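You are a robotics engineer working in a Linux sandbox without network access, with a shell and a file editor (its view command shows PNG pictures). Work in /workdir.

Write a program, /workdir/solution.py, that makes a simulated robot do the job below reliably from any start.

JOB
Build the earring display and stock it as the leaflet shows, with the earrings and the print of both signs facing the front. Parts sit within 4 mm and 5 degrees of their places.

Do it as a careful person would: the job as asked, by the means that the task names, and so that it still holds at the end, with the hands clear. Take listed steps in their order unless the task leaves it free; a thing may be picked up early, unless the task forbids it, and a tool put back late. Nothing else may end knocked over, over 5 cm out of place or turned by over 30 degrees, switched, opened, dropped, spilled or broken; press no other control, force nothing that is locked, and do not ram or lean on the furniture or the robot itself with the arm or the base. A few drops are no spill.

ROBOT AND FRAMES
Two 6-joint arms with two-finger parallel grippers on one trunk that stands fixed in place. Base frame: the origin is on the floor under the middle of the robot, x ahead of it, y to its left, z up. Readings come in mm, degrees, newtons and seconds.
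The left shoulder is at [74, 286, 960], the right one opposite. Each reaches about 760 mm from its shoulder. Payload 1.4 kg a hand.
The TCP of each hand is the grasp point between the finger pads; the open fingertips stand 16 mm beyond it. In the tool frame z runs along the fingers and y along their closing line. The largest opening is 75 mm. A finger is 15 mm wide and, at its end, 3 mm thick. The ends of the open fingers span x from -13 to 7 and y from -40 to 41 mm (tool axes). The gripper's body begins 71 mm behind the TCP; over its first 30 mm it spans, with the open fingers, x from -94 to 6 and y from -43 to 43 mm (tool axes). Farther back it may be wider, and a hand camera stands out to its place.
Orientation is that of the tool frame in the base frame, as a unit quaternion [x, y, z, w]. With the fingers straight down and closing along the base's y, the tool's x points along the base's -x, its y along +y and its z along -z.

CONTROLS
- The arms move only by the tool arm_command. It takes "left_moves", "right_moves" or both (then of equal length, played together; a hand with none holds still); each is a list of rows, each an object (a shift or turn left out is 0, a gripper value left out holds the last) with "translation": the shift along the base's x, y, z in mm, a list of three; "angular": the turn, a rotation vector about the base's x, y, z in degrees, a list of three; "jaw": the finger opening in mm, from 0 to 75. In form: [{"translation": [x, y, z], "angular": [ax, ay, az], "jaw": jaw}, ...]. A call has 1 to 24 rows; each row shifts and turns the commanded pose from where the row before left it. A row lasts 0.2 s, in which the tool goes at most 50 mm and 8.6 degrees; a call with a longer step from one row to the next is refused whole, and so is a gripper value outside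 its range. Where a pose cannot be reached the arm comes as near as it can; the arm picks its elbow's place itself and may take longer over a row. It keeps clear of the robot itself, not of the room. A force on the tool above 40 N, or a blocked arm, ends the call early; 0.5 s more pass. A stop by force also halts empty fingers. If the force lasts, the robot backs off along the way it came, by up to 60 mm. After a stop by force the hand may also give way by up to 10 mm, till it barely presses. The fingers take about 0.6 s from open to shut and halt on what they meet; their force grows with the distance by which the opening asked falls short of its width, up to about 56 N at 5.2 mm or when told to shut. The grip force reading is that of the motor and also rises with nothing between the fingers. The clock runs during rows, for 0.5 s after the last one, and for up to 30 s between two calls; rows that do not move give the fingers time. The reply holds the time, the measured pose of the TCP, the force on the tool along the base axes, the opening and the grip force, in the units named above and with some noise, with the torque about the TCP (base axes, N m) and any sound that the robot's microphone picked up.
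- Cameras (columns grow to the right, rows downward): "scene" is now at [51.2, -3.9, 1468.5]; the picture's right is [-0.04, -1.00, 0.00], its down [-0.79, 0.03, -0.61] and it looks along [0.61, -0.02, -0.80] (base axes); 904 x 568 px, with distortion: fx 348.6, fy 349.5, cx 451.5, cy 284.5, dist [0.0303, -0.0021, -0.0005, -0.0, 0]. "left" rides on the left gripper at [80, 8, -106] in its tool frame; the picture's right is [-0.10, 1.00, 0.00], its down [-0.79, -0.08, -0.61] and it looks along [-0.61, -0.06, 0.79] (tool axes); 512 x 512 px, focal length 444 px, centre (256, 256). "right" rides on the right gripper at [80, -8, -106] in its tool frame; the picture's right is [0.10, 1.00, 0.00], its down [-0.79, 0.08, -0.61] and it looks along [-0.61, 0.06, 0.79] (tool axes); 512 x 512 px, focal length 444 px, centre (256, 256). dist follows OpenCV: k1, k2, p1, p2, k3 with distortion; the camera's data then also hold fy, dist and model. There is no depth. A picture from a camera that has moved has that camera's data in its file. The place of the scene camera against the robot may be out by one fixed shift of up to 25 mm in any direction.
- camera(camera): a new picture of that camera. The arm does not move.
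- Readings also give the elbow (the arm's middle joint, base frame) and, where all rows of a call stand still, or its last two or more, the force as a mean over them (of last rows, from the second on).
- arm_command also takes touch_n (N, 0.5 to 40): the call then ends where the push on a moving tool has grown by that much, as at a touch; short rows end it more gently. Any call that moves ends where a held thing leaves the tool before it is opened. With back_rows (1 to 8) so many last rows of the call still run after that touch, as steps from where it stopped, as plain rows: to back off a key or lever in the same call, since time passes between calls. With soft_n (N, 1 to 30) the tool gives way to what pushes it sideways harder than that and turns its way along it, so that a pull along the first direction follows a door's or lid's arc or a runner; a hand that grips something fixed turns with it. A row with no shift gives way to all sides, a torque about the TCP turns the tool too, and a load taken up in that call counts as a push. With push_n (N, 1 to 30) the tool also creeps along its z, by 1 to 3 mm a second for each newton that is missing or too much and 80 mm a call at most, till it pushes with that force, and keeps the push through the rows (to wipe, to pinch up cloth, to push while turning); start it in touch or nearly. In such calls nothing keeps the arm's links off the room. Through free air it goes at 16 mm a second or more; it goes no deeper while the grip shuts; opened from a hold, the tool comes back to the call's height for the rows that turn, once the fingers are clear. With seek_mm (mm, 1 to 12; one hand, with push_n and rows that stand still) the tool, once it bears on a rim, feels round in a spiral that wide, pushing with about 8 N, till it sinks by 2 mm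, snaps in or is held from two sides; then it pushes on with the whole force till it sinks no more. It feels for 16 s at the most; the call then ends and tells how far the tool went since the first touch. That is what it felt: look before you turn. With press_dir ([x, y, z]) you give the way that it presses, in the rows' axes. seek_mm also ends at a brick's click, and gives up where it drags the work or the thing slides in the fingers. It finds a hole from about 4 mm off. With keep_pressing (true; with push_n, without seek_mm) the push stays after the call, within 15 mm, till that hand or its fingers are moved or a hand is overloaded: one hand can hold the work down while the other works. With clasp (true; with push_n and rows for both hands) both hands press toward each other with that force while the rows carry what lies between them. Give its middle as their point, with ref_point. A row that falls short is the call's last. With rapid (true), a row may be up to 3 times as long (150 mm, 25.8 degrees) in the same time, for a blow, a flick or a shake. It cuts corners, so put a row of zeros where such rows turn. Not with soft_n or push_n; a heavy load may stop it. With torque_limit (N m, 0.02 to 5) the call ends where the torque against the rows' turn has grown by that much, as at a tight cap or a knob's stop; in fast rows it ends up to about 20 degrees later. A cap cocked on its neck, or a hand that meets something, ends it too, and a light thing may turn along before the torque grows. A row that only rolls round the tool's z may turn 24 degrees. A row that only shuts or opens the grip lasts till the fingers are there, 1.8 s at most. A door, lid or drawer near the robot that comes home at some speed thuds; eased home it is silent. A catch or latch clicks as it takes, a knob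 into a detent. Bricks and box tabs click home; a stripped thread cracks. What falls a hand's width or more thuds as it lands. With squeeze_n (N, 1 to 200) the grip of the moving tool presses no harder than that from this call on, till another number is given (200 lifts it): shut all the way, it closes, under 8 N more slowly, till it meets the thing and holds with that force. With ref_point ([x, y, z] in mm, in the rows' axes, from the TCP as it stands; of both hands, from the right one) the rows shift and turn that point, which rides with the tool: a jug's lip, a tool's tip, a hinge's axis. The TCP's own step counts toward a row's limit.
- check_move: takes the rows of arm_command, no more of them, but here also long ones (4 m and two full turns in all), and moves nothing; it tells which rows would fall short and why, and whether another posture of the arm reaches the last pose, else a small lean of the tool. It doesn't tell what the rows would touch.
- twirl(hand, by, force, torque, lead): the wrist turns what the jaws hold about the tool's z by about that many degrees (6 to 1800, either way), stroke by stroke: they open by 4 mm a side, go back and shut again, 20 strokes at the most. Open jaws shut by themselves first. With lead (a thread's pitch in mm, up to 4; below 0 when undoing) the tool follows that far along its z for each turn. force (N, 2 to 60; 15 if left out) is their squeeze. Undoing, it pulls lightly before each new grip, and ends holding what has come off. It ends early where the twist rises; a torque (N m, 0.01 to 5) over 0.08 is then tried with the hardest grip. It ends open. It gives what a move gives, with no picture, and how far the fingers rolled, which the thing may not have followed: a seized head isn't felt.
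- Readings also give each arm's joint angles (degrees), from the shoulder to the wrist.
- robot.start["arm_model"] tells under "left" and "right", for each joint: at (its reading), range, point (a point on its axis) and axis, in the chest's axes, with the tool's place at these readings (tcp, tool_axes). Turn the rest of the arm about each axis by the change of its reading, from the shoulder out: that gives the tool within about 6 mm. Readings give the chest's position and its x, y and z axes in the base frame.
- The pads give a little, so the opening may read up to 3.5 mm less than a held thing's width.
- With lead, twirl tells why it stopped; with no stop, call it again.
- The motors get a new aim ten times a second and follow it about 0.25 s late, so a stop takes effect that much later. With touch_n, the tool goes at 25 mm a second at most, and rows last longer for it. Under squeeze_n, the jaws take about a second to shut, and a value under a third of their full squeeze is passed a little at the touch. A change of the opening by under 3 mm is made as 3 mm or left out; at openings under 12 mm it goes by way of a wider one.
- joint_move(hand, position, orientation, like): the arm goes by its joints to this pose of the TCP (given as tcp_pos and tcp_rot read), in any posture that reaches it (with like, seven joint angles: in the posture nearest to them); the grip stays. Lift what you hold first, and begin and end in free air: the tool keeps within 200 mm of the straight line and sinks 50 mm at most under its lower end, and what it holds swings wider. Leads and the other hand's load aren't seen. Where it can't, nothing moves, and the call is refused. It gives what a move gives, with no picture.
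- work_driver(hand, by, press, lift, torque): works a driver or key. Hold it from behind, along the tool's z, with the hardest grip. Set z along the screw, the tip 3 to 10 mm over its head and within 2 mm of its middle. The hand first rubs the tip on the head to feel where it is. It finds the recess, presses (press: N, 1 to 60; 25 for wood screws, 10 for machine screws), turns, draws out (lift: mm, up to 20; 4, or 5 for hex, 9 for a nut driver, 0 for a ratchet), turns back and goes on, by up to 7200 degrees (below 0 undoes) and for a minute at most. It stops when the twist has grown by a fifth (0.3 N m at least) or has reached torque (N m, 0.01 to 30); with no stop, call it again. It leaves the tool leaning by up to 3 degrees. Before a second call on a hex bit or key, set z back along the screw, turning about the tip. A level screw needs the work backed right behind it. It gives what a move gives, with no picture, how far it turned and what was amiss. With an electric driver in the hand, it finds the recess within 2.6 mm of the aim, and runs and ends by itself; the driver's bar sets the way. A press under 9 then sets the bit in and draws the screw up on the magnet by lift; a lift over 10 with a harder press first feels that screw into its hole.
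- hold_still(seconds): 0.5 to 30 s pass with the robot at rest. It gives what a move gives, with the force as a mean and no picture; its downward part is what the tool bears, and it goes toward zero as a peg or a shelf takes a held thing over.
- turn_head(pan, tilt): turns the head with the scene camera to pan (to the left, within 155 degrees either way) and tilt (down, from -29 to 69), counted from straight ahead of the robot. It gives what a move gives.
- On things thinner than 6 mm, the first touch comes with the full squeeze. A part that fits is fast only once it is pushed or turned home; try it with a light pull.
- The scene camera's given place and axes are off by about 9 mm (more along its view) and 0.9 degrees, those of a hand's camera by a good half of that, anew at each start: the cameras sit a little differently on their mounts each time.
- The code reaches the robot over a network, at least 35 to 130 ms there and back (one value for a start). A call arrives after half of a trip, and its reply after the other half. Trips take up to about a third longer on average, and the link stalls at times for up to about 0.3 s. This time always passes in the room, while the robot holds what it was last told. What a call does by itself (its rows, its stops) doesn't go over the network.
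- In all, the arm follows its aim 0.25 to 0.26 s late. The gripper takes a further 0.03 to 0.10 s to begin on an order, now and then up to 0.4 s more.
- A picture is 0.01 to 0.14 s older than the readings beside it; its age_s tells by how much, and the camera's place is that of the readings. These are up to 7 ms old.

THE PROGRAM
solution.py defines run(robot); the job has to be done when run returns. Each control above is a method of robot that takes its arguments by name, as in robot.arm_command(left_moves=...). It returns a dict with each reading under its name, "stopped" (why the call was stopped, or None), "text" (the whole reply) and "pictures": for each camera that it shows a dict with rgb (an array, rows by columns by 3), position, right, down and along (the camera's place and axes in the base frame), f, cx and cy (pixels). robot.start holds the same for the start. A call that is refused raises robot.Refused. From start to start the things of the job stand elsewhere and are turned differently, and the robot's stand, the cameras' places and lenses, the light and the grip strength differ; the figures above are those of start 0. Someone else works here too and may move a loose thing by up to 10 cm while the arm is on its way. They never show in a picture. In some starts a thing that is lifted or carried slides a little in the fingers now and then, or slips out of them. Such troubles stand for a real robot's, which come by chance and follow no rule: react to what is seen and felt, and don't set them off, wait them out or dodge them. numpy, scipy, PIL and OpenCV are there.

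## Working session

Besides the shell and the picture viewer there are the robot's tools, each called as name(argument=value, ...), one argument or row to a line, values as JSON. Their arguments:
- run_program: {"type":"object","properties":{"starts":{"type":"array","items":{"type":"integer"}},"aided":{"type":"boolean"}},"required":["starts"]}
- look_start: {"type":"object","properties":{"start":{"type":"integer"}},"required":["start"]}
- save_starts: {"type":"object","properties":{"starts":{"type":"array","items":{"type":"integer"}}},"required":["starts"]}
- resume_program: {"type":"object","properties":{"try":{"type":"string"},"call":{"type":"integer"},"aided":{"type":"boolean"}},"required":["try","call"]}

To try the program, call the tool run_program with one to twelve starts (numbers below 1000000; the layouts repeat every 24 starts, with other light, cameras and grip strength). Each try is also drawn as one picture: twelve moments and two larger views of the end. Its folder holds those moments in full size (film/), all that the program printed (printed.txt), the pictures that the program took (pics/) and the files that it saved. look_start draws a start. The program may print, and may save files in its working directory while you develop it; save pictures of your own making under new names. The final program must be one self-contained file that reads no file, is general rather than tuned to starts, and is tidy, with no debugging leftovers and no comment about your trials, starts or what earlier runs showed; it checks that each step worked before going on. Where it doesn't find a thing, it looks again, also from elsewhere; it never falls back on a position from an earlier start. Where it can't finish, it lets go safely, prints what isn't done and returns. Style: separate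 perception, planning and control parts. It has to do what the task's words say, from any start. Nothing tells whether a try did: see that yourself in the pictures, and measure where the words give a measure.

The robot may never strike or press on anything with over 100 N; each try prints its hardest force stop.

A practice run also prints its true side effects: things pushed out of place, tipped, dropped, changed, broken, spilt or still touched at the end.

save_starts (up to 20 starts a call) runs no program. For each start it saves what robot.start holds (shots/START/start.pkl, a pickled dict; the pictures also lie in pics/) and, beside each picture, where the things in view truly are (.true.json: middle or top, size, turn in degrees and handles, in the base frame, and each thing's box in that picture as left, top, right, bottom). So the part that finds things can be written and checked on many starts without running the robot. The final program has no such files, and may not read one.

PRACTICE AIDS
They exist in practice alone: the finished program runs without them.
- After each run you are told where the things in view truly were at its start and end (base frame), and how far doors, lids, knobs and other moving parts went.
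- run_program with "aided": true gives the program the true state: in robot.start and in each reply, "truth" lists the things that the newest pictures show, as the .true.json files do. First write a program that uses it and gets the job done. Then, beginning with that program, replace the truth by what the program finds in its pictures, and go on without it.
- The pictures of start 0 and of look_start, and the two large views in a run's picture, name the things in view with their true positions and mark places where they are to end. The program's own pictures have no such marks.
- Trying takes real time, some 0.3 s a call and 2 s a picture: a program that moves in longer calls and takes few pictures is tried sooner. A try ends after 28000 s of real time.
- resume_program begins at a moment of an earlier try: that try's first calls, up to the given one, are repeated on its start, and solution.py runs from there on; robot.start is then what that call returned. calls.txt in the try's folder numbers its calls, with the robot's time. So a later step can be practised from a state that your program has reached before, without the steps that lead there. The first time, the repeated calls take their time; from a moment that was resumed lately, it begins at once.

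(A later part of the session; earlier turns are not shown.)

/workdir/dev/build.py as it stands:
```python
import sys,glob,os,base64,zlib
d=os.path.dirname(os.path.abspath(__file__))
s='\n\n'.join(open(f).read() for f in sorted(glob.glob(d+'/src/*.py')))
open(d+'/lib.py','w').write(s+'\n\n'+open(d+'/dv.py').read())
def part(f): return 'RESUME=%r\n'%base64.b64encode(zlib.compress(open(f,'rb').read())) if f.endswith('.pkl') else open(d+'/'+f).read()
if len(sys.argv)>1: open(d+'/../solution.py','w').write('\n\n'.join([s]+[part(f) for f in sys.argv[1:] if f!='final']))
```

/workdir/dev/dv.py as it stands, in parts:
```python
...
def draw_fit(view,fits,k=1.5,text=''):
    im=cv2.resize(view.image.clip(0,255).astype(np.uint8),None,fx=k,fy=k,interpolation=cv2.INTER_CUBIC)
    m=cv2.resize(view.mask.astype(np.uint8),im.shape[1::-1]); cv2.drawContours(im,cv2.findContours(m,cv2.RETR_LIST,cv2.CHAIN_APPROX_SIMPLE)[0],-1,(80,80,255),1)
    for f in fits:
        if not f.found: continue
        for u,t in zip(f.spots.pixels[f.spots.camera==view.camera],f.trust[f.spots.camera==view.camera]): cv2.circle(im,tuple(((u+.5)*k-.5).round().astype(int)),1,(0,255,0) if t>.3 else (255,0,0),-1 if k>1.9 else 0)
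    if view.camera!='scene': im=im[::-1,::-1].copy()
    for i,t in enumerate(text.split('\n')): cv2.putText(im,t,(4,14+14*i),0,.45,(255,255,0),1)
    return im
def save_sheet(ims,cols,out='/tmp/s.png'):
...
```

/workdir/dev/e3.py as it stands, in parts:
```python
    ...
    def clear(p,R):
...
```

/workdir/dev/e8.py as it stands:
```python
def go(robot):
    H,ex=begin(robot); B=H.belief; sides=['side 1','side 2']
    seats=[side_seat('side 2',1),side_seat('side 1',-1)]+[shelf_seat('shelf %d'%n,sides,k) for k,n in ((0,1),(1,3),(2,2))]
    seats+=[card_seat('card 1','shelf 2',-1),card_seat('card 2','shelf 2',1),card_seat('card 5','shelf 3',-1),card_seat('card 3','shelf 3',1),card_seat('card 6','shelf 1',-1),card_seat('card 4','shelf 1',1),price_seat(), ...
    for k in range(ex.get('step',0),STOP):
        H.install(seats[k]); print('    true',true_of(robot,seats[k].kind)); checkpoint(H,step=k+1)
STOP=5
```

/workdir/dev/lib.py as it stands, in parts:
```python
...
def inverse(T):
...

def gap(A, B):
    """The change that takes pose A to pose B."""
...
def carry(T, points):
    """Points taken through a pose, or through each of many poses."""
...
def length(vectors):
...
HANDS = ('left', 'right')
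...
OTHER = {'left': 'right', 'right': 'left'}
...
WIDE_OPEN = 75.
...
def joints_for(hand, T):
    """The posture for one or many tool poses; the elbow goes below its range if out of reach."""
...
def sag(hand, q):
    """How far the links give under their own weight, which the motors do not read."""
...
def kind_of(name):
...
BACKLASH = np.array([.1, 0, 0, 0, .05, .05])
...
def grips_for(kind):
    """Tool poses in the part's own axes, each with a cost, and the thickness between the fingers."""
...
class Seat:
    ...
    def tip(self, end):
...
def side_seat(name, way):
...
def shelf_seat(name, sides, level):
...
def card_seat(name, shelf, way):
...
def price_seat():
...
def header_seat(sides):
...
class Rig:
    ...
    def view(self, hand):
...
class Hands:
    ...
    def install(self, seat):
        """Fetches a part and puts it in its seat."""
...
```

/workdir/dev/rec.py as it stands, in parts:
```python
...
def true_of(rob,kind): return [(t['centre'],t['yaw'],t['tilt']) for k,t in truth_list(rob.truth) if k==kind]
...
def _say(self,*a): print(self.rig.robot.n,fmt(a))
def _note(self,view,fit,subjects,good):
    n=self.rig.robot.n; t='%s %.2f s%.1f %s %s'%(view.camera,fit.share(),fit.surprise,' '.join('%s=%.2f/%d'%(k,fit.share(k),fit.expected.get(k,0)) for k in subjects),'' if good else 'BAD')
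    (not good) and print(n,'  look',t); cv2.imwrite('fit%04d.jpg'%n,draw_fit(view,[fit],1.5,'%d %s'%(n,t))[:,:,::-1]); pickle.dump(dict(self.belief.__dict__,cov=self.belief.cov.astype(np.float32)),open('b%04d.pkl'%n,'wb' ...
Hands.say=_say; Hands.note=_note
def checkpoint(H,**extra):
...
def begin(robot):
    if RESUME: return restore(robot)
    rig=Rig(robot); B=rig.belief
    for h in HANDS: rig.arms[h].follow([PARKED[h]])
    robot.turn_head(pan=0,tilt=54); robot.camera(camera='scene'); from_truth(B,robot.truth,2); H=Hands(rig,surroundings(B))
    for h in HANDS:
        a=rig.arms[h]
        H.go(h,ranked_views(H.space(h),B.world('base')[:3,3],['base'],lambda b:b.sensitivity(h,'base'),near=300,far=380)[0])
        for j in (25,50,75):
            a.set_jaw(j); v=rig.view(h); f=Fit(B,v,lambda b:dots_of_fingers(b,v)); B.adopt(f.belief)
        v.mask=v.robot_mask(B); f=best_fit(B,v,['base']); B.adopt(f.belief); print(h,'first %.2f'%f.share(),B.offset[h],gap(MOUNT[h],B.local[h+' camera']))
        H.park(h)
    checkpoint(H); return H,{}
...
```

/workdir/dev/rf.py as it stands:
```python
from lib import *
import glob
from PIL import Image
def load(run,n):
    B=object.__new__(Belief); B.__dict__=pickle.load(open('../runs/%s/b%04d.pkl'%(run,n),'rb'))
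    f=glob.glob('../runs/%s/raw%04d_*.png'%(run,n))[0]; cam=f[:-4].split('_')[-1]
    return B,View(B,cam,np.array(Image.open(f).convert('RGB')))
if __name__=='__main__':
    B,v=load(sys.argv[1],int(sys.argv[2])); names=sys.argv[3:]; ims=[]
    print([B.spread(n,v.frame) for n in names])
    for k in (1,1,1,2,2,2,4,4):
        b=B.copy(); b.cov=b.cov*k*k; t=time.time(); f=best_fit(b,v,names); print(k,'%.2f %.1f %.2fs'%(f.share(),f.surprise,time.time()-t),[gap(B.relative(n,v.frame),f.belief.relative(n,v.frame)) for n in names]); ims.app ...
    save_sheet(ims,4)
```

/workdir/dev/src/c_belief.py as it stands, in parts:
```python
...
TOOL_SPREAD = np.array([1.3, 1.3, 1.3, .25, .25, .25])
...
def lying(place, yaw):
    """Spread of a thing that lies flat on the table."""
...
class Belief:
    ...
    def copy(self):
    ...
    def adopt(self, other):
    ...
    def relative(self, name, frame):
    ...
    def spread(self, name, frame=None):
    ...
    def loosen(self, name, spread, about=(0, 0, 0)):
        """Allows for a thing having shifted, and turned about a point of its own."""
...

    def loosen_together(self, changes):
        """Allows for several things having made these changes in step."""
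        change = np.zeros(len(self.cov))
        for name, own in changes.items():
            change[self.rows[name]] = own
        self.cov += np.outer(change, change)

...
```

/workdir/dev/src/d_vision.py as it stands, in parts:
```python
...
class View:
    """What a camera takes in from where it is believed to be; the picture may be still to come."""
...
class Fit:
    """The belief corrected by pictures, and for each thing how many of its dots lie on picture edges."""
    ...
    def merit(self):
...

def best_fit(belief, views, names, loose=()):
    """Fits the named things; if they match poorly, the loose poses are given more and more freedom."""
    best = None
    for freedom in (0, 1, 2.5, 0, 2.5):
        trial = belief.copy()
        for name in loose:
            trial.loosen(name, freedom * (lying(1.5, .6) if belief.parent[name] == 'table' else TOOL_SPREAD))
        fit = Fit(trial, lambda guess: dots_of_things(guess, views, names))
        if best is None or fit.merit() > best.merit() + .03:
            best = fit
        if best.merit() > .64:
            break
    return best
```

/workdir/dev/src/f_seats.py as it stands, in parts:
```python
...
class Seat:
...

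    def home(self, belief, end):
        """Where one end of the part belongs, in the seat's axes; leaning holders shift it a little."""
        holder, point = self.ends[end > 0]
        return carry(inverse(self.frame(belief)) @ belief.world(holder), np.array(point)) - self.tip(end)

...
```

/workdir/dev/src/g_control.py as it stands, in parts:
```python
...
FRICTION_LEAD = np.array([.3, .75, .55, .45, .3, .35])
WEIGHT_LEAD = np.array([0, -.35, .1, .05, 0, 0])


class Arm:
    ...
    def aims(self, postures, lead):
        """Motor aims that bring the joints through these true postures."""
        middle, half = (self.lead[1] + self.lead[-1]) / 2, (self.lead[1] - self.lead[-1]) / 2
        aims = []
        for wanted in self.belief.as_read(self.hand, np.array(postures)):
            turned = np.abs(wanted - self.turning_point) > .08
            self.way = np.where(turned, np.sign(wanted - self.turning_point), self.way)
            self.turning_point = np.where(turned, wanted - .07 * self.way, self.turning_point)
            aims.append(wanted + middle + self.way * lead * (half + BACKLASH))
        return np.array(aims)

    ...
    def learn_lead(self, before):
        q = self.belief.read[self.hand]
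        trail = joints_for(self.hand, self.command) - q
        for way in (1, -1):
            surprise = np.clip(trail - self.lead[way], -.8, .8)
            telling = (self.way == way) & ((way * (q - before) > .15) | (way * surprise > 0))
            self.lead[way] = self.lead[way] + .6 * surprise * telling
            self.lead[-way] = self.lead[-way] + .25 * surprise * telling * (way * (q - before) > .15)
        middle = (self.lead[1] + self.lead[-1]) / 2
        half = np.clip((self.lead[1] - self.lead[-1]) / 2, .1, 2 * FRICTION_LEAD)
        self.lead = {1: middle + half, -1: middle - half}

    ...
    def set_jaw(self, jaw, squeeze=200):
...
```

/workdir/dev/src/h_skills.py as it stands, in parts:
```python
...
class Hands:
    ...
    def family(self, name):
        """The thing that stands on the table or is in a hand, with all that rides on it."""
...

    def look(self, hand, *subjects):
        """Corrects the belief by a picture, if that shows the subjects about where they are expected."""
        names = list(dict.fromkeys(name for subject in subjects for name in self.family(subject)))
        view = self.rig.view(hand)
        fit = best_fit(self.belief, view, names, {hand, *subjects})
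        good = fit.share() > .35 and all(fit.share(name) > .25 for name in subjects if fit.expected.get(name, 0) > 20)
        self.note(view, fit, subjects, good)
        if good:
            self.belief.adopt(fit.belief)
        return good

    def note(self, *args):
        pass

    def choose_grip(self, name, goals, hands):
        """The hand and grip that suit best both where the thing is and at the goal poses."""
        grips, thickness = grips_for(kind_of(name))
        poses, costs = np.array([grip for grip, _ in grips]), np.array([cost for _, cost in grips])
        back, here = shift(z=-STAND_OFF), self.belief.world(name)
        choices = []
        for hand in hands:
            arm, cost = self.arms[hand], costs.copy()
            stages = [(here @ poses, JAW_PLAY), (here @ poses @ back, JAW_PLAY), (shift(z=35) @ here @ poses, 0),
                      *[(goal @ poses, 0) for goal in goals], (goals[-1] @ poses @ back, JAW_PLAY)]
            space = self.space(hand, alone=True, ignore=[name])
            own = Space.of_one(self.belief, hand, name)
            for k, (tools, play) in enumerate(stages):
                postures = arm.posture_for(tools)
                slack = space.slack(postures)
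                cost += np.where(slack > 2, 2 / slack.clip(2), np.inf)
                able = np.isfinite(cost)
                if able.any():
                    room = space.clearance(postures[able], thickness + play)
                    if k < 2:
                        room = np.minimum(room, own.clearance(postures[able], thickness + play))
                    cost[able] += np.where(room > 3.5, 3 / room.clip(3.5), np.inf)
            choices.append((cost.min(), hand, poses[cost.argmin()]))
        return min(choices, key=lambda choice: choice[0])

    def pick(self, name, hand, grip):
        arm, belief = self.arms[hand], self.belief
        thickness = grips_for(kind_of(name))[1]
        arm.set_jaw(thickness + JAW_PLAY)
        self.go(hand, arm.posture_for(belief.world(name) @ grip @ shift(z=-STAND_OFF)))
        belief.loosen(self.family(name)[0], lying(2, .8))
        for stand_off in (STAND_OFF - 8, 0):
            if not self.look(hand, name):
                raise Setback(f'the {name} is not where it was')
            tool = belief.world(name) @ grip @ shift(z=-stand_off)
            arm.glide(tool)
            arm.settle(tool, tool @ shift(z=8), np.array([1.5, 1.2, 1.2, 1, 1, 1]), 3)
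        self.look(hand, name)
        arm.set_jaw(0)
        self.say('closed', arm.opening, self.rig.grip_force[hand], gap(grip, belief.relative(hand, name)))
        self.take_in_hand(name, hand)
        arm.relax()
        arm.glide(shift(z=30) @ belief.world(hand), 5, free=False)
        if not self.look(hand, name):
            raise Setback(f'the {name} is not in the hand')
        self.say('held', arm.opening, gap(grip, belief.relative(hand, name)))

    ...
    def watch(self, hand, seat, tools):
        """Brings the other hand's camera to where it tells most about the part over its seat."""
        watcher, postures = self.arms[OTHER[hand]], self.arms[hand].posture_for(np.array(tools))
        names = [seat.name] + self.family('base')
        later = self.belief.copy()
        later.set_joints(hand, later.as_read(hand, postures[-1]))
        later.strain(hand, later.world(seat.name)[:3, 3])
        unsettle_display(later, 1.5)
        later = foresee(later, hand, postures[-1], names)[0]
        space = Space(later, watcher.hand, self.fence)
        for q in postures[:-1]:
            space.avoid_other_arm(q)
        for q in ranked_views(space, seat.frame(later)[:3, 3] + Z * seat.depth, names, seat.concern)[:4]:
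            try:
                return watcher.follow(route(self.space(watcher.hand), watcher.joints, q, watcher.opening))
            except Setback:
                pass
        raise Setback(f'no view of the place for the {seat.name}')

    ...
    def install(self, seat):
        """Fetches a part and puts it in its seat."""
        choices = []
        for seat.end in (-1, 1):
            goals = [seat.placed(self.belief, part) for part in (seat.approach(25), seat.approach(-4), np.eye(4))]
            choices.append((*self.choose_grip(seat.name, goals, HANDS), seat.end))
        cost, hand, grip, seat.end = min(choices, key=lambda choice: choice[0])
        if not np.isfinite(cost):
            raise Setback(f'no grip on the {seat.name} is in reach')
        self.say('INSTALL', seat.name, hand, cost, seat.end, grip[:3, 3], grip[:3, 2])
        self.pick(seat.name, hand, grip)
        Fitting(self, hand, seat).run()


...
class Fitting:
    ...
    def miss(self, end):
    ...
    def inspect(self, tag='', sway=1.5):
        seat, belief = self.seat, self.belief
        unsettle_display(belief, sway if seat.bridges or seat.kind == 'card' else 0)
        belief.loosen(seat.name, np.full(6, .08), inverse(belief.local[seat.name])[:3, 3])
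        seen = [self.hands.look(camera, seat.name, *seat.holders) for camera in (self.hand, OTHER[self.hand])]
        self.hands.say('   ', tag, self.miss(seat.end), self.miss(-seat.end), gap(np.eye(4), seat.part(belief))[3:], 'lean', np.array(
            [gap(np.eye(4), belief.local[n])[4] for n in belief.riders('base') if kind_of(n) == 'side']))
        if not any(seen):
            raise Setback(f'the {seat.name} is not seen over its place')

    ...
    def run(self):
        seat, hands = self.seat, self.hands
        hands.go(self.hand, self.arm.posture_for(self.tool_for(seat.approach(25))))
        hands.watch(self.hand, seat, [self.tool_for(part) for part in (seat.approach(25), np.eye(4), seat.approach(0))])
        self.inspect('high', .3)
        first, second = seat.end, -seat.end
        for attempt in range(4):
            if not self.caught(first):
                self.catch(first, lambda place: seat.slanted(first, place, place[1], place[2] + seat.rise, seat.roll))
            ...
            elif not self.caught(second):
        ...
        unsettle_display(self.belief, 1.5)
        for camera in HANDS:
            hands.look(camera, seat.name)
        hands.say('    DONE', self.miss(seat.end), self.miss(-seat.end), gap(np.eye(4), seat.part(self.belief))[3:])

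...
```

```bash
cd /workdir/dev; python3 - <<'EOF'
import re
p='src/c_belief.py'; s=open(p).read()
s=s.replace('''    def loosen_together(self, changes):''','''    def allow_slip(self, name, amount):
        """Allows for a held thing having slid and turned between the pads."""
        across = X if kind_of(name) == 'side' else Y
        self.loosen(name, amount * np.r_[.6 - .55 * across, .1 + 1.2 * across], inverse(self.local[name])[:3, 3])

    def loosen_together(self, changes):''')
open(p,'w').write(s)
p='src/d_vision.py'; s=open(p).read()
s=s.replace('''        for name in loose:
            trial.loosen(name, freedom * (lying(1.5, .6) if belief.parent[name] == 'table' else TOOL_SPREAD))
''','''        for name in loose:
            if belief.parent[name] in HANDS:
                trial.allow_slip(name, 1.5 * freedom)
            else:
                trial.loosen(name, freedom * (lying(1.5, .6) if belief.parent[name] == 'table' else TOOL_SPREAD))
''')
open(p,'w').write(s)
p='src/h_skills.py'; s=open(p).read()
a=s.index('    def look(self, hand, *subjects):'); b=s.index('    def note(self')
s=s[:a]+'''    def look(self, cameras, *subjects, plausible=lambda belief: True):
        """Corrects the belief by a picture from each camera, if they show the subjects about where they are expected."""
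        names = list(dict.fromkeys(name for subject in subjects for name in self.family(subject)))
        views = [self.rig.view(hand) for hand in cameras]
        fit = best_fit(self.belief, views, names, [*cameras, *subjects], plausible)
        good = fit.share() > .35 and all(fit.share(name) > .25 for name in subjects if fit.expected.get(name, 0) > 10)
        self.note(views, fit, subjects, good)
        if good:
            self.belief.adopt(fit.belief)
        return good

'''+s[b:]
s=s.replace('self.look(hand, name)','self.look([hand], name)')
s=s.replace('''        belief.loosen(seat.name, np.full(6, .08), inverse(belief.local[seat.name])[:3, 3])
        seen = [self.hands.look(camera, seat.name, *seat.holders) for camera in (self.hand, OTHER[self.hand])]
''','''        belief.allow_slip(seat.name, 1 if self.force.any() else .2)
        seen = self.hands.look(HANDS, seat.name, *seat.holders, plausible=seat.possible)
''').replace('if not any(seen):','if not seen:')
s=s.replace('''        for camera in HANDS:
            hands.look(camera, seat.name)
''','''        hands.look(HANDS, seat.name, plausible=seat.possible)
''')
open(p,'w').write(s)
p='src/d_vision.py'; s=open(p).read()
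s=s.replace('def best_fit(belief, views, names, loose=()):','def best_fit(belief, views, names, loose=(), plausible=lambda belief: True):')
s=s.replace('''        if best is None or fit.merit() > best.merit() + .03:''','''        if not plausible(fit.belief):
            fit.found.clear()
        if best is None or fit.merit() > best.merit() + .03:''')
open(p,'w').write(s)
p='src/f_seats.py'; s=open(p).read()
s=s.replace('''    def home(self, belief, end):''','''    def possible(self, belief):
        """No end can lie deeper than its place, nor below the rim unless it is in line."""
        misses = [self.miss(belief, end) for end in (-1, 1)]
        return all(z > -2.5 and (z > self.depth - 4 or abs(y) < 3.5) for _, y, z in misses if self.kind != 'header')

    def home(self, belief, end):''')
open(p,'w').write(s)
p='rec.py'; s=open(p).read()
a=s.index('def _note('); b=s.index('Hands.say=')
s=s[:a]+'''def _note(self,views,fit,subjects,good):
    n=self.rig.robot.n; t='%.2f s%.1f %s %s'%(fit.share(),fit.surprise,' '.join('%s=%.2f/%d'%(k,fit.share(k),fit.expected.get(k,0)) for k in subjects),'' if good else 'BAD')
    (not good) and print(n,'  look',t); cv2.imwrite('fit%04d.jpg'%n,np.hstack([draw_fit(v,[fit],1.5,'%d %s %s'%(n,v.camera,t)) for v in views])[:,:,::-1]); pickle.dump(dict(self.belief.__dict__,cov=self.belief.cov.astype(np.float32)),open('b%04d.pkl'%n,'wb')); pickle.dump((subjects,list(fit.expected),fit.share(),len(views)),open('n%04d.pkl'%n,'wb'))
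'''+s[b:]
s=s.replace("Fit(B,v,lambda","Fit(B,lambda").replace("best_fit(B,v,['base'])","best_fit(B,[v],['base'])")
open(p,'w').write(s)
p='dv.py'; s=open(p).read()
s=s.replace("if not f.found: continue","if not hasattr(f,'spots'): continue")
open(p,'w').write(s)
open('rf.py','w').write('''from lib import *
import glob
from PIL import Image
def load(run,n):
    run=glob.glob('../runs/%s*'%run)[0]
    B=object.__new__(Belief); B.__dict__=pickle.load(open('%s/b%04d.pkl'%(run,n),'rb')); B.cov=B.cov.astype(float)
    subjects,names,share,count=pickle.load(open('%s/n%04d.pkl'%(run,n),'rb')); views=[]
    for k in range(n-count+1,n+1):
        f=glob.glob('%s/raw%04d_*.png'%(run,k))[0]; views.append(View(B,f[:-4].split('_')[-1],np.array(Image.open(f).convert('RGB'))))
    return B,views,list(subjects),[str(n) for n in names]
if __name__=='__main__':
    B,views,subjects,names=load(sys.argv[1],int(sys.argv[2])); ims=[]
    print([B.spread(n,views[0].frame) for n in subjects])
    for k in (1,1,2,4):
        b=B.copy(); b.cov=b.cov*k*k; t=time.time(); f=best_fit(b,views,names); print(k,'%.2f %.1f %.2fs'%(f.share(),f.surprise,time.time()-t),[gap(B.relative(n,views[0].frame),f.belief.relative(n,views[0].frame)) for n in subjects]); ims+=[draw_fit(v,[f],1) for v in views]
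    save_sheet(ims,4)
''')
EOF
cat sheet.py; cat jl.py | head -30
```

```text
import sys
from PIL import Image, ImageDraw
def sheet(files,out='/tmp/s.png',cols=3,scale=1.0,flip=False):
    ims=[]
    for f in files:
        im=Image.open(f).convert('RGB')
        if flip and 'scene' not in f: im=im.rotate(180)
        im=im.resize((int(im.width*scale),int(im.height*scale)),Image.LANCZOS)
        ImageDraw.Draw(im).text((4,4),f.split('/')[-1],fill=(255,255,0)); ims.append(im)
    w=max(i.width for i in ims);h=max(i.height for i in ims)
    W=Image.new('RGB',(w*min(cols,len(ims)),h*((len(ims)+cols-1)//cols)))
    for k,i in enumerate(ims): W.paste(i,((k%cols)*w,(k//cols)*h))
    W.save(out)
if __name__=='__main__':
    sheet(sys.argv[5:],sys.argv[1],int(sys.argv[2]),float(sys.argv[3]),sys.argv[4]=='1')
from lib import *
def rd(r,h):
    a,g=r[h+'_joint angles'],SIGN[h]; return np.array([-g*a[0],a[1],a[3],a[4],g*(a[5]-90),-g*a[6]])
def replay(folder,start,C=None):
    L=pickle.load(open('../runs/%s/log.pkl'%folder,'rb'))
    if C is None:
        st=pickle.load(open('../shots/%d/start.pkl'%start,'rb')); C={h:pose(st[h+'_tcp_pos'],Rotation.from_quat(st[h+'_tcp_rot']).as_matrix()) for h in HANDS}
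    for n,name,kw,r in L:
        if name!='arm_command': continue
        for h in HANDS:
            for row in kw.get(h+'_moves',[]):
                C[h]=pose(C[h][:3,3]+row.get('translation',0),Rotation.from_rotvec(row.get('angular',[0,0,0]),degrees=True).as_matrix()@C[h][:3,:3])
            if h+'_moves' in kw:
                T=pose(r[h+'_tcp_pos'],Rotation.from_quat(r[h+'_tcp_rot']).as_matrix()); yield n,h,len(kw[h+'_moves']),joints_for(h,C[h]),rd(r,h),r
if __name__=='__main__':
    a,b=int(sys.argv[3]),int(sys.argv[4]); last={}; C=None
    if len(sys.argv)>5: C={h:v['command'] for h,v in pickle.load(open(sys.argv[5],'rb'))['arms'].items()}
    for n,h,k,c,q,r in replay(sys.argv[1],int(sys.argv[2]),C):
        if a<=n<=b and h in last: print(n,h[0],k,'dcmd',c-last[h][0],'dq',q-last[h][1],'trail',c-q,r['time'],r[h+'_tcp_pos'])
        last[h]=c,q
    print(last)
```

```bash
cd /workdir/dev; python3 - <<'EOF'
p='src/g_control.py'; s=open(p).read()
s=s.replace('''WEIGHT_LEAD = np.array([0, -.35, .1, .05, 0, 0])
''','''WEIGHT_LEAD = np.array([0, -.25, .1, .05, 0, 0])


def friction_scale(hand, q):
    """The shoulder's friction grows with the weight that it bears."""
    return np.array([1, .33 + 1.55 * max(sag(hand, q)[1], .1), 1, 1, 1, 1])
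''')
s=s.replace("aims.append(wanted + middle + self.way * lead * (half + BACKLASH))","aims.append(wanted + (middle + self.way * lead * (half + BACKLASH)) * friction_scale(self.hand, wanted))")
s=s.replace("trail = joints_for(self.hand, self.command) - q\n","trail = (joints_for(self.hand, self.command) - q) / friction_scale(self.hand, q)\n")
open(p,'w').write(s)
p='src/h_skills.py'; s=open(p).read()
s=s.replace('''    def choose_grip(self, name, goals, hands):
        """The hand and grip that suit best both where the thing is and at the goal poses."""
        grips, thickness = grips_for(kind_of(name))
        poses, costs = np.array([grip for grip, _ in grips]), np.array([cost for _, cost in grips])
''','''    def choose_grip(self, name, goals, hands, toe=(0, 0, 0)):
        """The hand and grip that suit best both where the thing is and at the goal poses; near its toe if possible."""
        grips, thickness = grips_for(kind_of(name))
        poses, costs = np.array([grip for grip, _ in grips]), np.array([cost for _, cost in grips])
        costs = costs + length(poses[:, :2, 3] - toe[:2]) / 70
''')
s=s.replace("self.choose_grip(seat.name, goals, HANDS), seat.end","self.choose_grip(seat.name, goals, HANDS, carry(seat.axes, seat.tip(seat.end))), seat.end")
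s=s.replace('''        names = [seat.name] + self.family('base')
        later =''','''        names = [seat.name] + self.family('base')
        if watcher.jaw != WIDE_OPEN:
            watcher.set_jaw(WIDE_OPEN)
        later =''')
open(p,'w').write(s)
EOF
python3 build.py dv.py rec.py ../runs/011_start13/ck0020.pkl e8.py; python3 -c "import lib"; ls ../runs
```

```text
003_start17
004_start19
005_start19
006_start10
006_start15
006_start19
006_start21
006_start4
006_start43
007_start17
008_start17
008_start4
009_start17
010_start19
011_start13
012_start13
013_start13
014_start13
015_start13
016_start13
```

resume_program(
  try="011_start13",
  call=20,
  aided=true,
)

```text
start 13: the program crashed; ended at 231 s after 177 calls; force stops 0; side effects: none; picture: runs/017_start13/film.png
truly, at the start (base frame, mm): display base middle [489.0, -98.0, 750.0], turned -89.0 degrees; stepped side middle [671.0, 199.0, 851.0], turned -116.0 degrees; stepped side middle [636.0, 127.0, 851.0], turned -116.0 degrees; display shelf middle [332.0, 155.0, 746.0], turned -98.0 degrees; display shelf middle [480.0, 220.0, 746.0], turned -78.0 degrees; display shelf middle [344.0, -65.0, 746.0], turned -93.0 degrees; pink earring card middle [444.0, -361.0, 774.0], turned -91.0 degrees; teal earring card middle [375.0, -273.0, 774.0], turned -91.0 degrees; white earring card middle [442.0, -448.0, 774.0], turned -91.0 degrees; pink earring card middle [372.0, -447.0, 774.0], turned -91.0 degrees; teal earring card middle [445.0, -274.0, 774.0], turned -91.0 degrees; white earring card middle [374.0, -360.0, 774.0], turned -91.0 degrees; header sign middle [585.0, -363.0, 766.0], turned -91.0 degrees; price sign middle [515.0, -362.0, 765.0], turned -91.0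 degrees; card rest middle [480.0, -362.0, 749.0], turned -91.0 degrees
truly, at the end (base frame, mm): display base middle [489.0, -98.0, 750.0], turned -89.0 degrees; stepped side middle [505.0, -12.0, 855.0], turned -89.0 degrees; stepped side middle [508.0, -182.0, 855.0], turned -89.0 degrees; display shelf middle [454.0, -98.0, 786.0], turned -89.0 degrees; display shelf middle [480.0, 220.0, 746.0], turned -78.0 degrees; display shelf middle [496.0, -98.0, 828.0], turned -89.0 degrees; pink earring card middle [444.0, -361.0, 774.0], turned -91.0 degrees; teal earring card middle [375.0, -273.0, 774.0], turned -91.0 degrees; teal earring card middle [445.0, -274.0, 774.0], turned -91.0 degrees; white earring card middle [374.0, -360.0, 774.0], turned -91.0 degrees; header sign middle [585.0, -363.0, 766.0], turned -91.0 degrees; price sign middle [515.0, -362.0, 765.0], turned -91.0 degrees; card rest middle [480.0, -362.0, 749.0], turned -91.0 degrees; earring display leaflet middle [798.0, -168.0, 873.0], turned -86.0 degrees; slotted rest middle [649.0, 164.0, 747.0], turned -115.0 degrees
7,-0.2,-0.5,0.5,-0.3]
119 held 35.30 [1.7,0.1,0.4,-0.,0.4,-0.3]
124     high [-1.,2.9,38.8] [0.8,3.3,59.2] [-3.8,6.9,0.1] lean [0.1,0.2]
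127     hover [3.1,2.5,18.7] [4.4,3.,37.6] [-3.8,6.4,0.] lean [0.2,0.]
130     land [3.,3.6,12.1] [4.1,3.1,29.4] [-3.8,5.8,0.4] lean [0.2,0.1]
133     sweep [-0.2,-0.6,8.6] [0.9,-3.5,25.7] [-4.3,5.7,1.2] lean [0.3,-0.]
136     hover [0.3,-0.6,7.3] [2.4,3.5,22.1] [-3.9,5.,-1.2] lean [0.2,2.4]
139     land [0.5,-0.6,4.4] [2.,2.1,12.1] [-4.1,2.6,-0.8] lean [0.2,2.4]
142     sweep [0.4,-0.2,2.4] [0.9,-0.7,6.4] [-3.9,1.3,0.2] lean [2.8,2.9]
145     press [0.6,-0.,0.4] [0.8,-0.1,0.3] [0.4,-0.,0.] lean [0.3,-0.1]
150     DONE [0.6,0.3,0.3] [0.8,0.1,-0.] [0.2,-0.1,0.1]
    true [([454.0, -98.0, 786.0], -89.0, 0), ([480.0, 220.0, 746.0], -78.0, 0), ([344.0, -65.0, 746.0], -93.0, 0)]
checkpoint 150 t=178 3
150 INSTALL shelf 3 right 5.89 1 [47.1,0.,17.7] [-0.1,-0.,-1.]
161 closed 35.30 49.60 [-0.3,-1.9,-0.6,0.3,-0.,-0.5]
164 held 35.30 [-0.7,0.2,0.5,0.2,-0.4,0.3]
168     high [3.2,0.9,35.6] [4.9,2.7,56.7] [-4.2,7.2,-0.3] lean [0.,-0.]
171     hover [5.1,2.1,17.3] [6.4,2.6,36.1] [-4.2,6.3,0.1] lean [0.1,0.2]
174     land [2.3,2.6,12.] [3.3,2.3,30.4] [-4.1,6.2,0.3] lean [0.,0.]
177     sweep [-0.3,0.5,7.8] [-0.4,0.5,27.3] [-3.8,6.6,0.2] lean [0.4,-0.6]
180     hover [0.3,0.7,7.9] [1.5,3.5,22.8] [-3.6,5.1,-0.8] lean [1.3,1.8]
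183     land [0.5,-0.1,5.7] [2.6,2.1,12.3] [-4.,2.2,-0.7] lean [0.2,1.9]
186     sweep [0.6,0.2,1.3] [0.9,-0.1,4.1] [-3.9,0.9,0.1] lean [2.5,2.9]
189     press [0.7,0.4,0.5] [0.7,0.5,0.6] [0.4,0.,-0.] lean [2.8,3.]
192     upright [0.6,0.1,2.1] [0.8,0.4,1.4] [0.3,-0.2,-0.1] lean [1.,1.3]
197     DONE [0.8,-0.1,0.] [0.8,0.3,0.1] [0.1,0.,-0.1]
    true [([454.0, -98.0, 786.0], -89.0, 0), ([480.0, 220.0, 746.0], -78.0, 0), ([496.0, -98.0, 828.0], -89.0, 0)]
checkpoint 197 t=231 4
Traceback (most recent call last):
  File "solution.py", line 1603, in run
    try: go(robot)
         ~~^^^^^^^
  File "solution.py", line 1615, in go
    H.install(seats[k]); print('    true',true_of(robot,seats[k].kind)); checkpoint(H,step=k+1)
    ~~~~~~~~~^^^^^^^^^^
  File "solution.py", line 1376, in install
    raise Setback(f'no grip on the {seat.name} is in reach')
<run_path>.Setback: no grip on the shelf 2 is in reach
```

```bash
cd /workdir/runs/017_start13; head -40 printed.txt; cd /workdir/dev; python3 -c "
import cv2,numpy as np
ims=[cv2.imread('../runs/017_start13/fit%04d.jpg'%n) for n in (174,186,197)]
cv2.imwrite('/tmp/s.png',cv2.resize(np.vstack(ims),None,fx=.7,fy=.7,interpolation=cv2.INTER_AREA))"
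```

```text
20 INSTALL side 2 left 4.32 -1 [0.,-3.,64.7] [-0.,0.9,-0.5]
30 closed 5.40 49.70 [-0.9,0.2,0.8,-0.3,0.1,-0.2]
33 held 5.40 [-1.,-0.,1.1,-0.2,-0.1,-0.1]
37     high [8.7,5.5,33.9] [8.4,3.9,42.9] [0.9,-3.6,-0.6] lean []
40     hover [5.2,4.5,12.5] [4.4,3.4,28.1] [1.5,-6.2,-0.4] lean []
43     land [6.1,-0.3,11.6] [5.2,0.7,28.1] [0.1,-6.6,0.4] lean []
46     sweep [5.8,-1.,12.] [4.9,0.2,27.9] [-0.3,-6.4,0.4] lean []
49     sweep [0.8,1.2,0.2] [0.,0.3,15.3] [0.7,-6.,-0.3] lean []
52     sink [2.9,0.6,-0.3] [2.,0.,15.4] [0.3,-6.3,-0.2] lean []
55     level [0.,0.5,0.1] [0.,0.2,0.8] [0.4,-0.3,-0.1] lean []
60     DONE [0.,0.2,-0.3] [0.,0.4,0.7] [-0.,-0.4,0.]
    true [([668.0, 200.0, 851.0], -116.0, 0), ([507.0, -182.0, 856.0], -89.0, 0)]
checkpoint 60 t=76 1
60 INSTALL side 1 left 2.48 1 [0.,15.4,70.3] [-0.,0.6,-0.8]
72 closed 5.80 50.70 [-0.8,0.1,-1.9,-0.5,-0.1,-0.1]
75 held 5.80 [-0.6,-0.,-1.9,-0.2,-0.4,-0.1]
79     high [-11.2,0.9,33.4] [-10.1,0.9,50.9] [0.1,7.,-0.] lean [0.4]
82     hover [-9.3,0.3,16.9] [-8.,0.4,36.3] [0.2,7.7,-0.] lean [0.3]
85     land [-6.,-0.9,12.9] [-5.1,-0.7,29.6] [-0.2,6.7,-0.1] lean [0.1]
88     sweep [-5.6,-0.5,12.9] [-4.5,0.2,30.6] [-0.,7.1,-0.3] lean [0.1]
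91     sweep [-9.8,0.7,0.2] [-8.2,1.1,21.9] [-0.4,8.7,-0.1] lean [0.2]
94     sink [-9.4,-0.1,0.1] [-8.,0.6,20.5] [-0.,8.1,-0.3] lean [0.2]
97     level [0.6,-0.6,0.9] [0.6,-0.6,0.2] [-0.2,-0.3,-0.] lean [0.4]
102     DONE [0.5,-0.4,1.2] [0.5,-0.4,0.1] [-0.,-0.4,-0.]
    true [([505.0, -12.0, 856.0], -89.0, 0), ([507.0, -182.0, 855.0], -89.0, 0)]
checkpoint 102 t=122 2
102 INSTALL shelf 1 right 3.67 1 [4.1,0.,18.1] [-0.3,-0.,-1.]
116 closed 35.30 49.50 [1.6,1.7,-0.2,-0.5,0.5,-0.3]
119 held 35.30 [1.7,0.1,0.4,-0.,0.4,-0.3]
124     high [-1.,2.9,38.8] [0.8,3.3,59.2] [-3.8,6.9,0.1] lean [0.1,0.2]
127     hover [3.1,2.5,18.7] [4.4,3.,37.6] [-3.8,6.4,0.] lean [0.2,0.]
130     land [3.,3.6,12.1] [4.1,3.1,29.4] [-3.8,5.8,0.4] lean [0.2,0.1]
133     sweep [-0.2,-0.6,8.6] [0.9,-3.5,25.7] [-4.3,5.7,1.2] lean [0.3,-0.]
136     hover [0.3,-0.6,7.3] [2.4,3.5,22.1] [-3.9,5.,-1.2] lean [0.2,2.4]
139     land [0.5,-0.6,4.4] [2.,2.1,12.1] [-4.1,2.6,-0.8] lean [0.2,2.4]
142     sweep [0.4,-0.2,2.4] [0.9,-0.7,6.4] [-3.9,1.3,0.2] lean [2.8,2.9]
145     press [0.6,-0.,0.4] [0.8,-0.1,0.3] [0.4,-0.,0.] lean [0.3,-0.1]
150     DONE [0.6,0.3,0.3] [0.8,0.1,-0.] [0.2,-0.1,0.1]
    true [([454.0, -98.0, 786.0], -89.0, 0), ([480.0, 220.0, 746.0], -78.0, 0), ([344.0, -65.0, 746.0], -93.0, 0)]
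checkpoint 150 t=178 3
```

View /tmp/s.png

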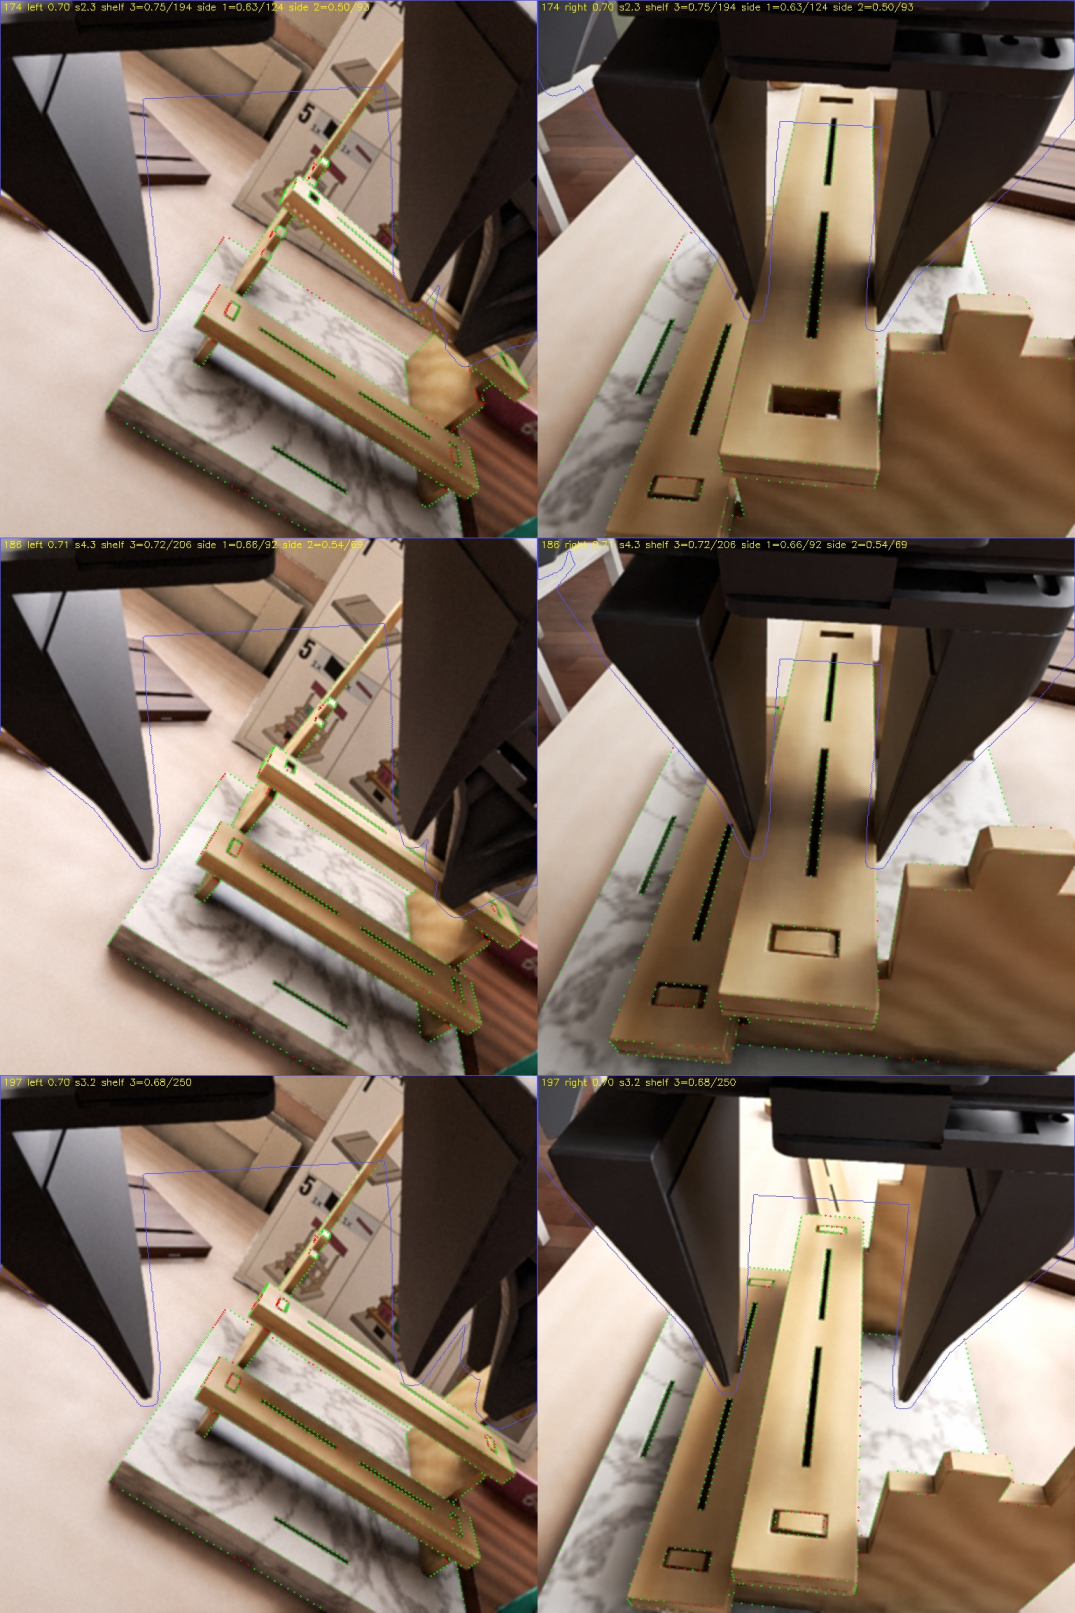

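```bash
cd /workdir/dev; cat > e8.py <<'EOF'
def go(robot):
    H,ex=begin(robot); B=H.belief; sides=['side 1','side 2']
    seats=[side_seat('side 2',1),side_seat('side 1',-1)]+[shelf_seat('shelf %d'%n,sides,k) for k,n in ((0,1),(1,3))]
    seats+=[card_seat('card 2','shelf 3',-1),card_seat('card 3','shelf 3',1),card_seat('card 5','shelf 1',-1),card_seat('card 1','shelf 1',1),price_seat(),header_seat(sides)]
    for k in range(ex.get('step',0),len(seats)):
        H.install(seats[k]); print('    true',true_of(robot,seats[k].kind)); checkpoint(H,step=k+1)
EOF
python3 build.py dv.py rec.py ../runs/017_start13/ck0197.pkl e8.py
```

```text
(no output)
```

resume_program(
  try="017_start13",
  call=197,
  aided=true,
)

```text
start 13: the program crashed; ended at 254 s after 16 calls; force stops 0; side effects: ed white is still touched; picture: runs/018_start13/film.png
truly, at the start (base frame, mm): display base middle [489.0, -98.0, 750.0], turned -89.0 degrees; stepped side middle [671.0, 199.0, 851.0], turned -116.0 degrees; stepped side middle [636.0, 127.0, 851.0], turned -116.0 degrees; display shelf middle [332.0, 155.0, 746.0], turned -98.0 degrees; display shelf middle [480.0, 220.0, 746.0], turned -78.0 degrees; display shelf middle [344.0, -65.0, 746.0], turned -93.0 degrees; pink earring card middle [444.0, -361.0, 774.0], turned -91.0 degrees; teal earring card middle [375.0, -273.0, 774.0], turned -91.0 degrees; white earring card middle [442.0, -448.0, 774.0], turned -91.0 degrees; pink earring card middle [372.0, -447.0, 774.0], turned -91.0 degrees; teal earring card middle [445.0, -274.0, 774.0], turned -91.0 degrees; white earring card middle [374.0, -360.0, 774.0], turned -91.0 degrees; header sign middle [585.0, -363.0, 766.0], turned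 -91.0 degrees; price sign middle [515.0, -362.0, 765.0], turned -91.0 degrees; card rest middle [480.0, -362.0, 749.0], turned -91.0 degrees
truly, at the end (base frame, mm): display base middle [489.0, -98.0, 750.0], turned -89.0 degrees; stepped side middle [511.0, -14.0, 862.0], turned -89.0 degrees; stepped side middle [508.0, -183.0, 856.0], turned -89.0 degrees; display shelf middle [454.0, -99.0, 793.0], turned -89.0 degrees; display shelf middle [480.0, 220.0, 746.0], turned -78.0 degrees; display shelf middle [497.0, -98.0, 837.0], turned -89.0 degrees; pink earring card middle [444.0, -361.0, 774.0], turned -91.0 degrees; teal earring card middle [375.0, -273.0, 774.0], turned -91.0 degrees; white earring card middle [442.0, -448.0, 774.0], turned -91.0 degrees; teal earring card middle [445.0, -274.0, 774.0], turned -91.0 degrees; white earring card middle [495.0, -61.0, 892.0], turned -89.0 degrees; header sign middle [585.0, -363.0, 766.0], turned -91.0 degrees; price sign middle [515.0, -362.0, 765.0], turned -91.0 degrees; earring display leaflet middle [798.0, -168.0, 873.0], turned -86.0 degrees; slotted rest middle [648.0, 165.0, 747.0], turned -115.0 degrees; card rest middle [480.0, -362.0, 749.0], turned -91.0 degrees
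truly, parts that move: floor fan vanes turns from 0 (shut) to 180 (open) degrees: 0 at the start, 0 to 0 on the way, 0 at the end
197 INSTALL card 2 right 3.19 1 [4.1,0.,62.1] [-0.3,-0.,-1.]
206 closed 1.10 49.80 [-0.,-0.1,-0.9,0.2,0.,-0.1]
209 held 1.10 [-0.,-0.,-0.9,0.4,0.1,-0.1]
Traceback (most recent call last):
  File "solution.py", line 1603, in run
    try: go(robot)
         ~~^^^^^^^
  File "solution.py", line 1615, in go
    H.install(seats[k]); print('    true',true_of(robot,seats[k].kind)); checkpoint(H,step=k+1)
    ~~~~~~~~~^^^^^^^^^^
  File "solution.py", line 1379, in install
    Fitting(self, hand, seat).run()
    ~~~~~~~~~~~~~~~~~~~~~~~~~~~~~^^
  File "solution.py", line 1448, in run
    self.inspect('high', .3)
    ~~~~~~~~~~~~^^^^^^^^^^^^
  File "solution.py", line 1426, in inspect
    seen = self.hands.look(HANDS, seat.name, *seat.holders, plausible=seat.possible)
  File "solution.py", line 1271, in look
    fit = best_fit(self.belief, views, names, [*cameras, *subjects], plausible)
  File "solution.py", line 755, in best_fit
    fit = Fit(trial, lambda guess: dots_of_things(guess, views, names))
  File "solution.py", line 718, in __init__
    step = narrowing * search_change(narrowing * moves, spots, offset, strength) if doubt > .8 else 0 * state
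                       ~~~~~~~~~~~~~^^^^^^^^^^^^^^^^^^^^^^^^^^^^^^^^^^^^^^^^^^^^
  File "solution.py", line 671, in search_change
    _, sizes, ways = np.linalg.svd(moves, full_matrices=False)
                     ~~~~~~~~~~~~~^^^^^^^^^^^^^^^^^^^^^^^^^^^^
numpy.linalg.LinAlgError: SVD did not converge
```

```bash
cd /workdir/runs/018_start13; cat calls.txt | tail -18 | cut -c1-200; ls . film; cd ../../dev; python3 sheet.py /tmp/s.png 3 1 1 ../runs/018_start13/raw0209_right.png ../runs/018_start13/raw0212* ../runs/018_start13/raw0213*
```

```text
196 231.5 s camera
197 231.6 s camera
198 232.9 s arm_command
199 236.5 s arm_command
200 236.5 s camera
201 238.0 s arm_command
202 238.1 s camera
203 239.7 s arm_command
204 240.5 s arm_command
205 240.7 s camera
206 241.8 s arm_command
207 242.5 s arm_command
208 244.4 s arm_command
209 244.5 s camera
210 249.3 s arm_command
211 253.9 s arm_command
212 254.2 s camera
213 254.3 s camera
.:
b0200.pkl
b0202.pkl
b0205.pkl
b0209.pkl
calls.txt
film
film.png
fit0200.jpg
fit0202.jpg
fit0205.jpg
fit0209.jpg
log.pkl
n0200.pkl
n0202.pkl
n0205.pkl
n0209.pkl
pics
printed.txt
raw0200_right.png
raw0202_right.png
raw0205_right.png
raw0209_right.png
raw0212_left.png
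raw0213_right.png
solution.py

film:
00_28s.png
01_43s.png
02_64s.png
03_75s.png
04_97s.png
05_109s.png
06_132s.png
07_147s.png
08_176s.png
09_196s.png
10_231s.png
11_254s.png
```

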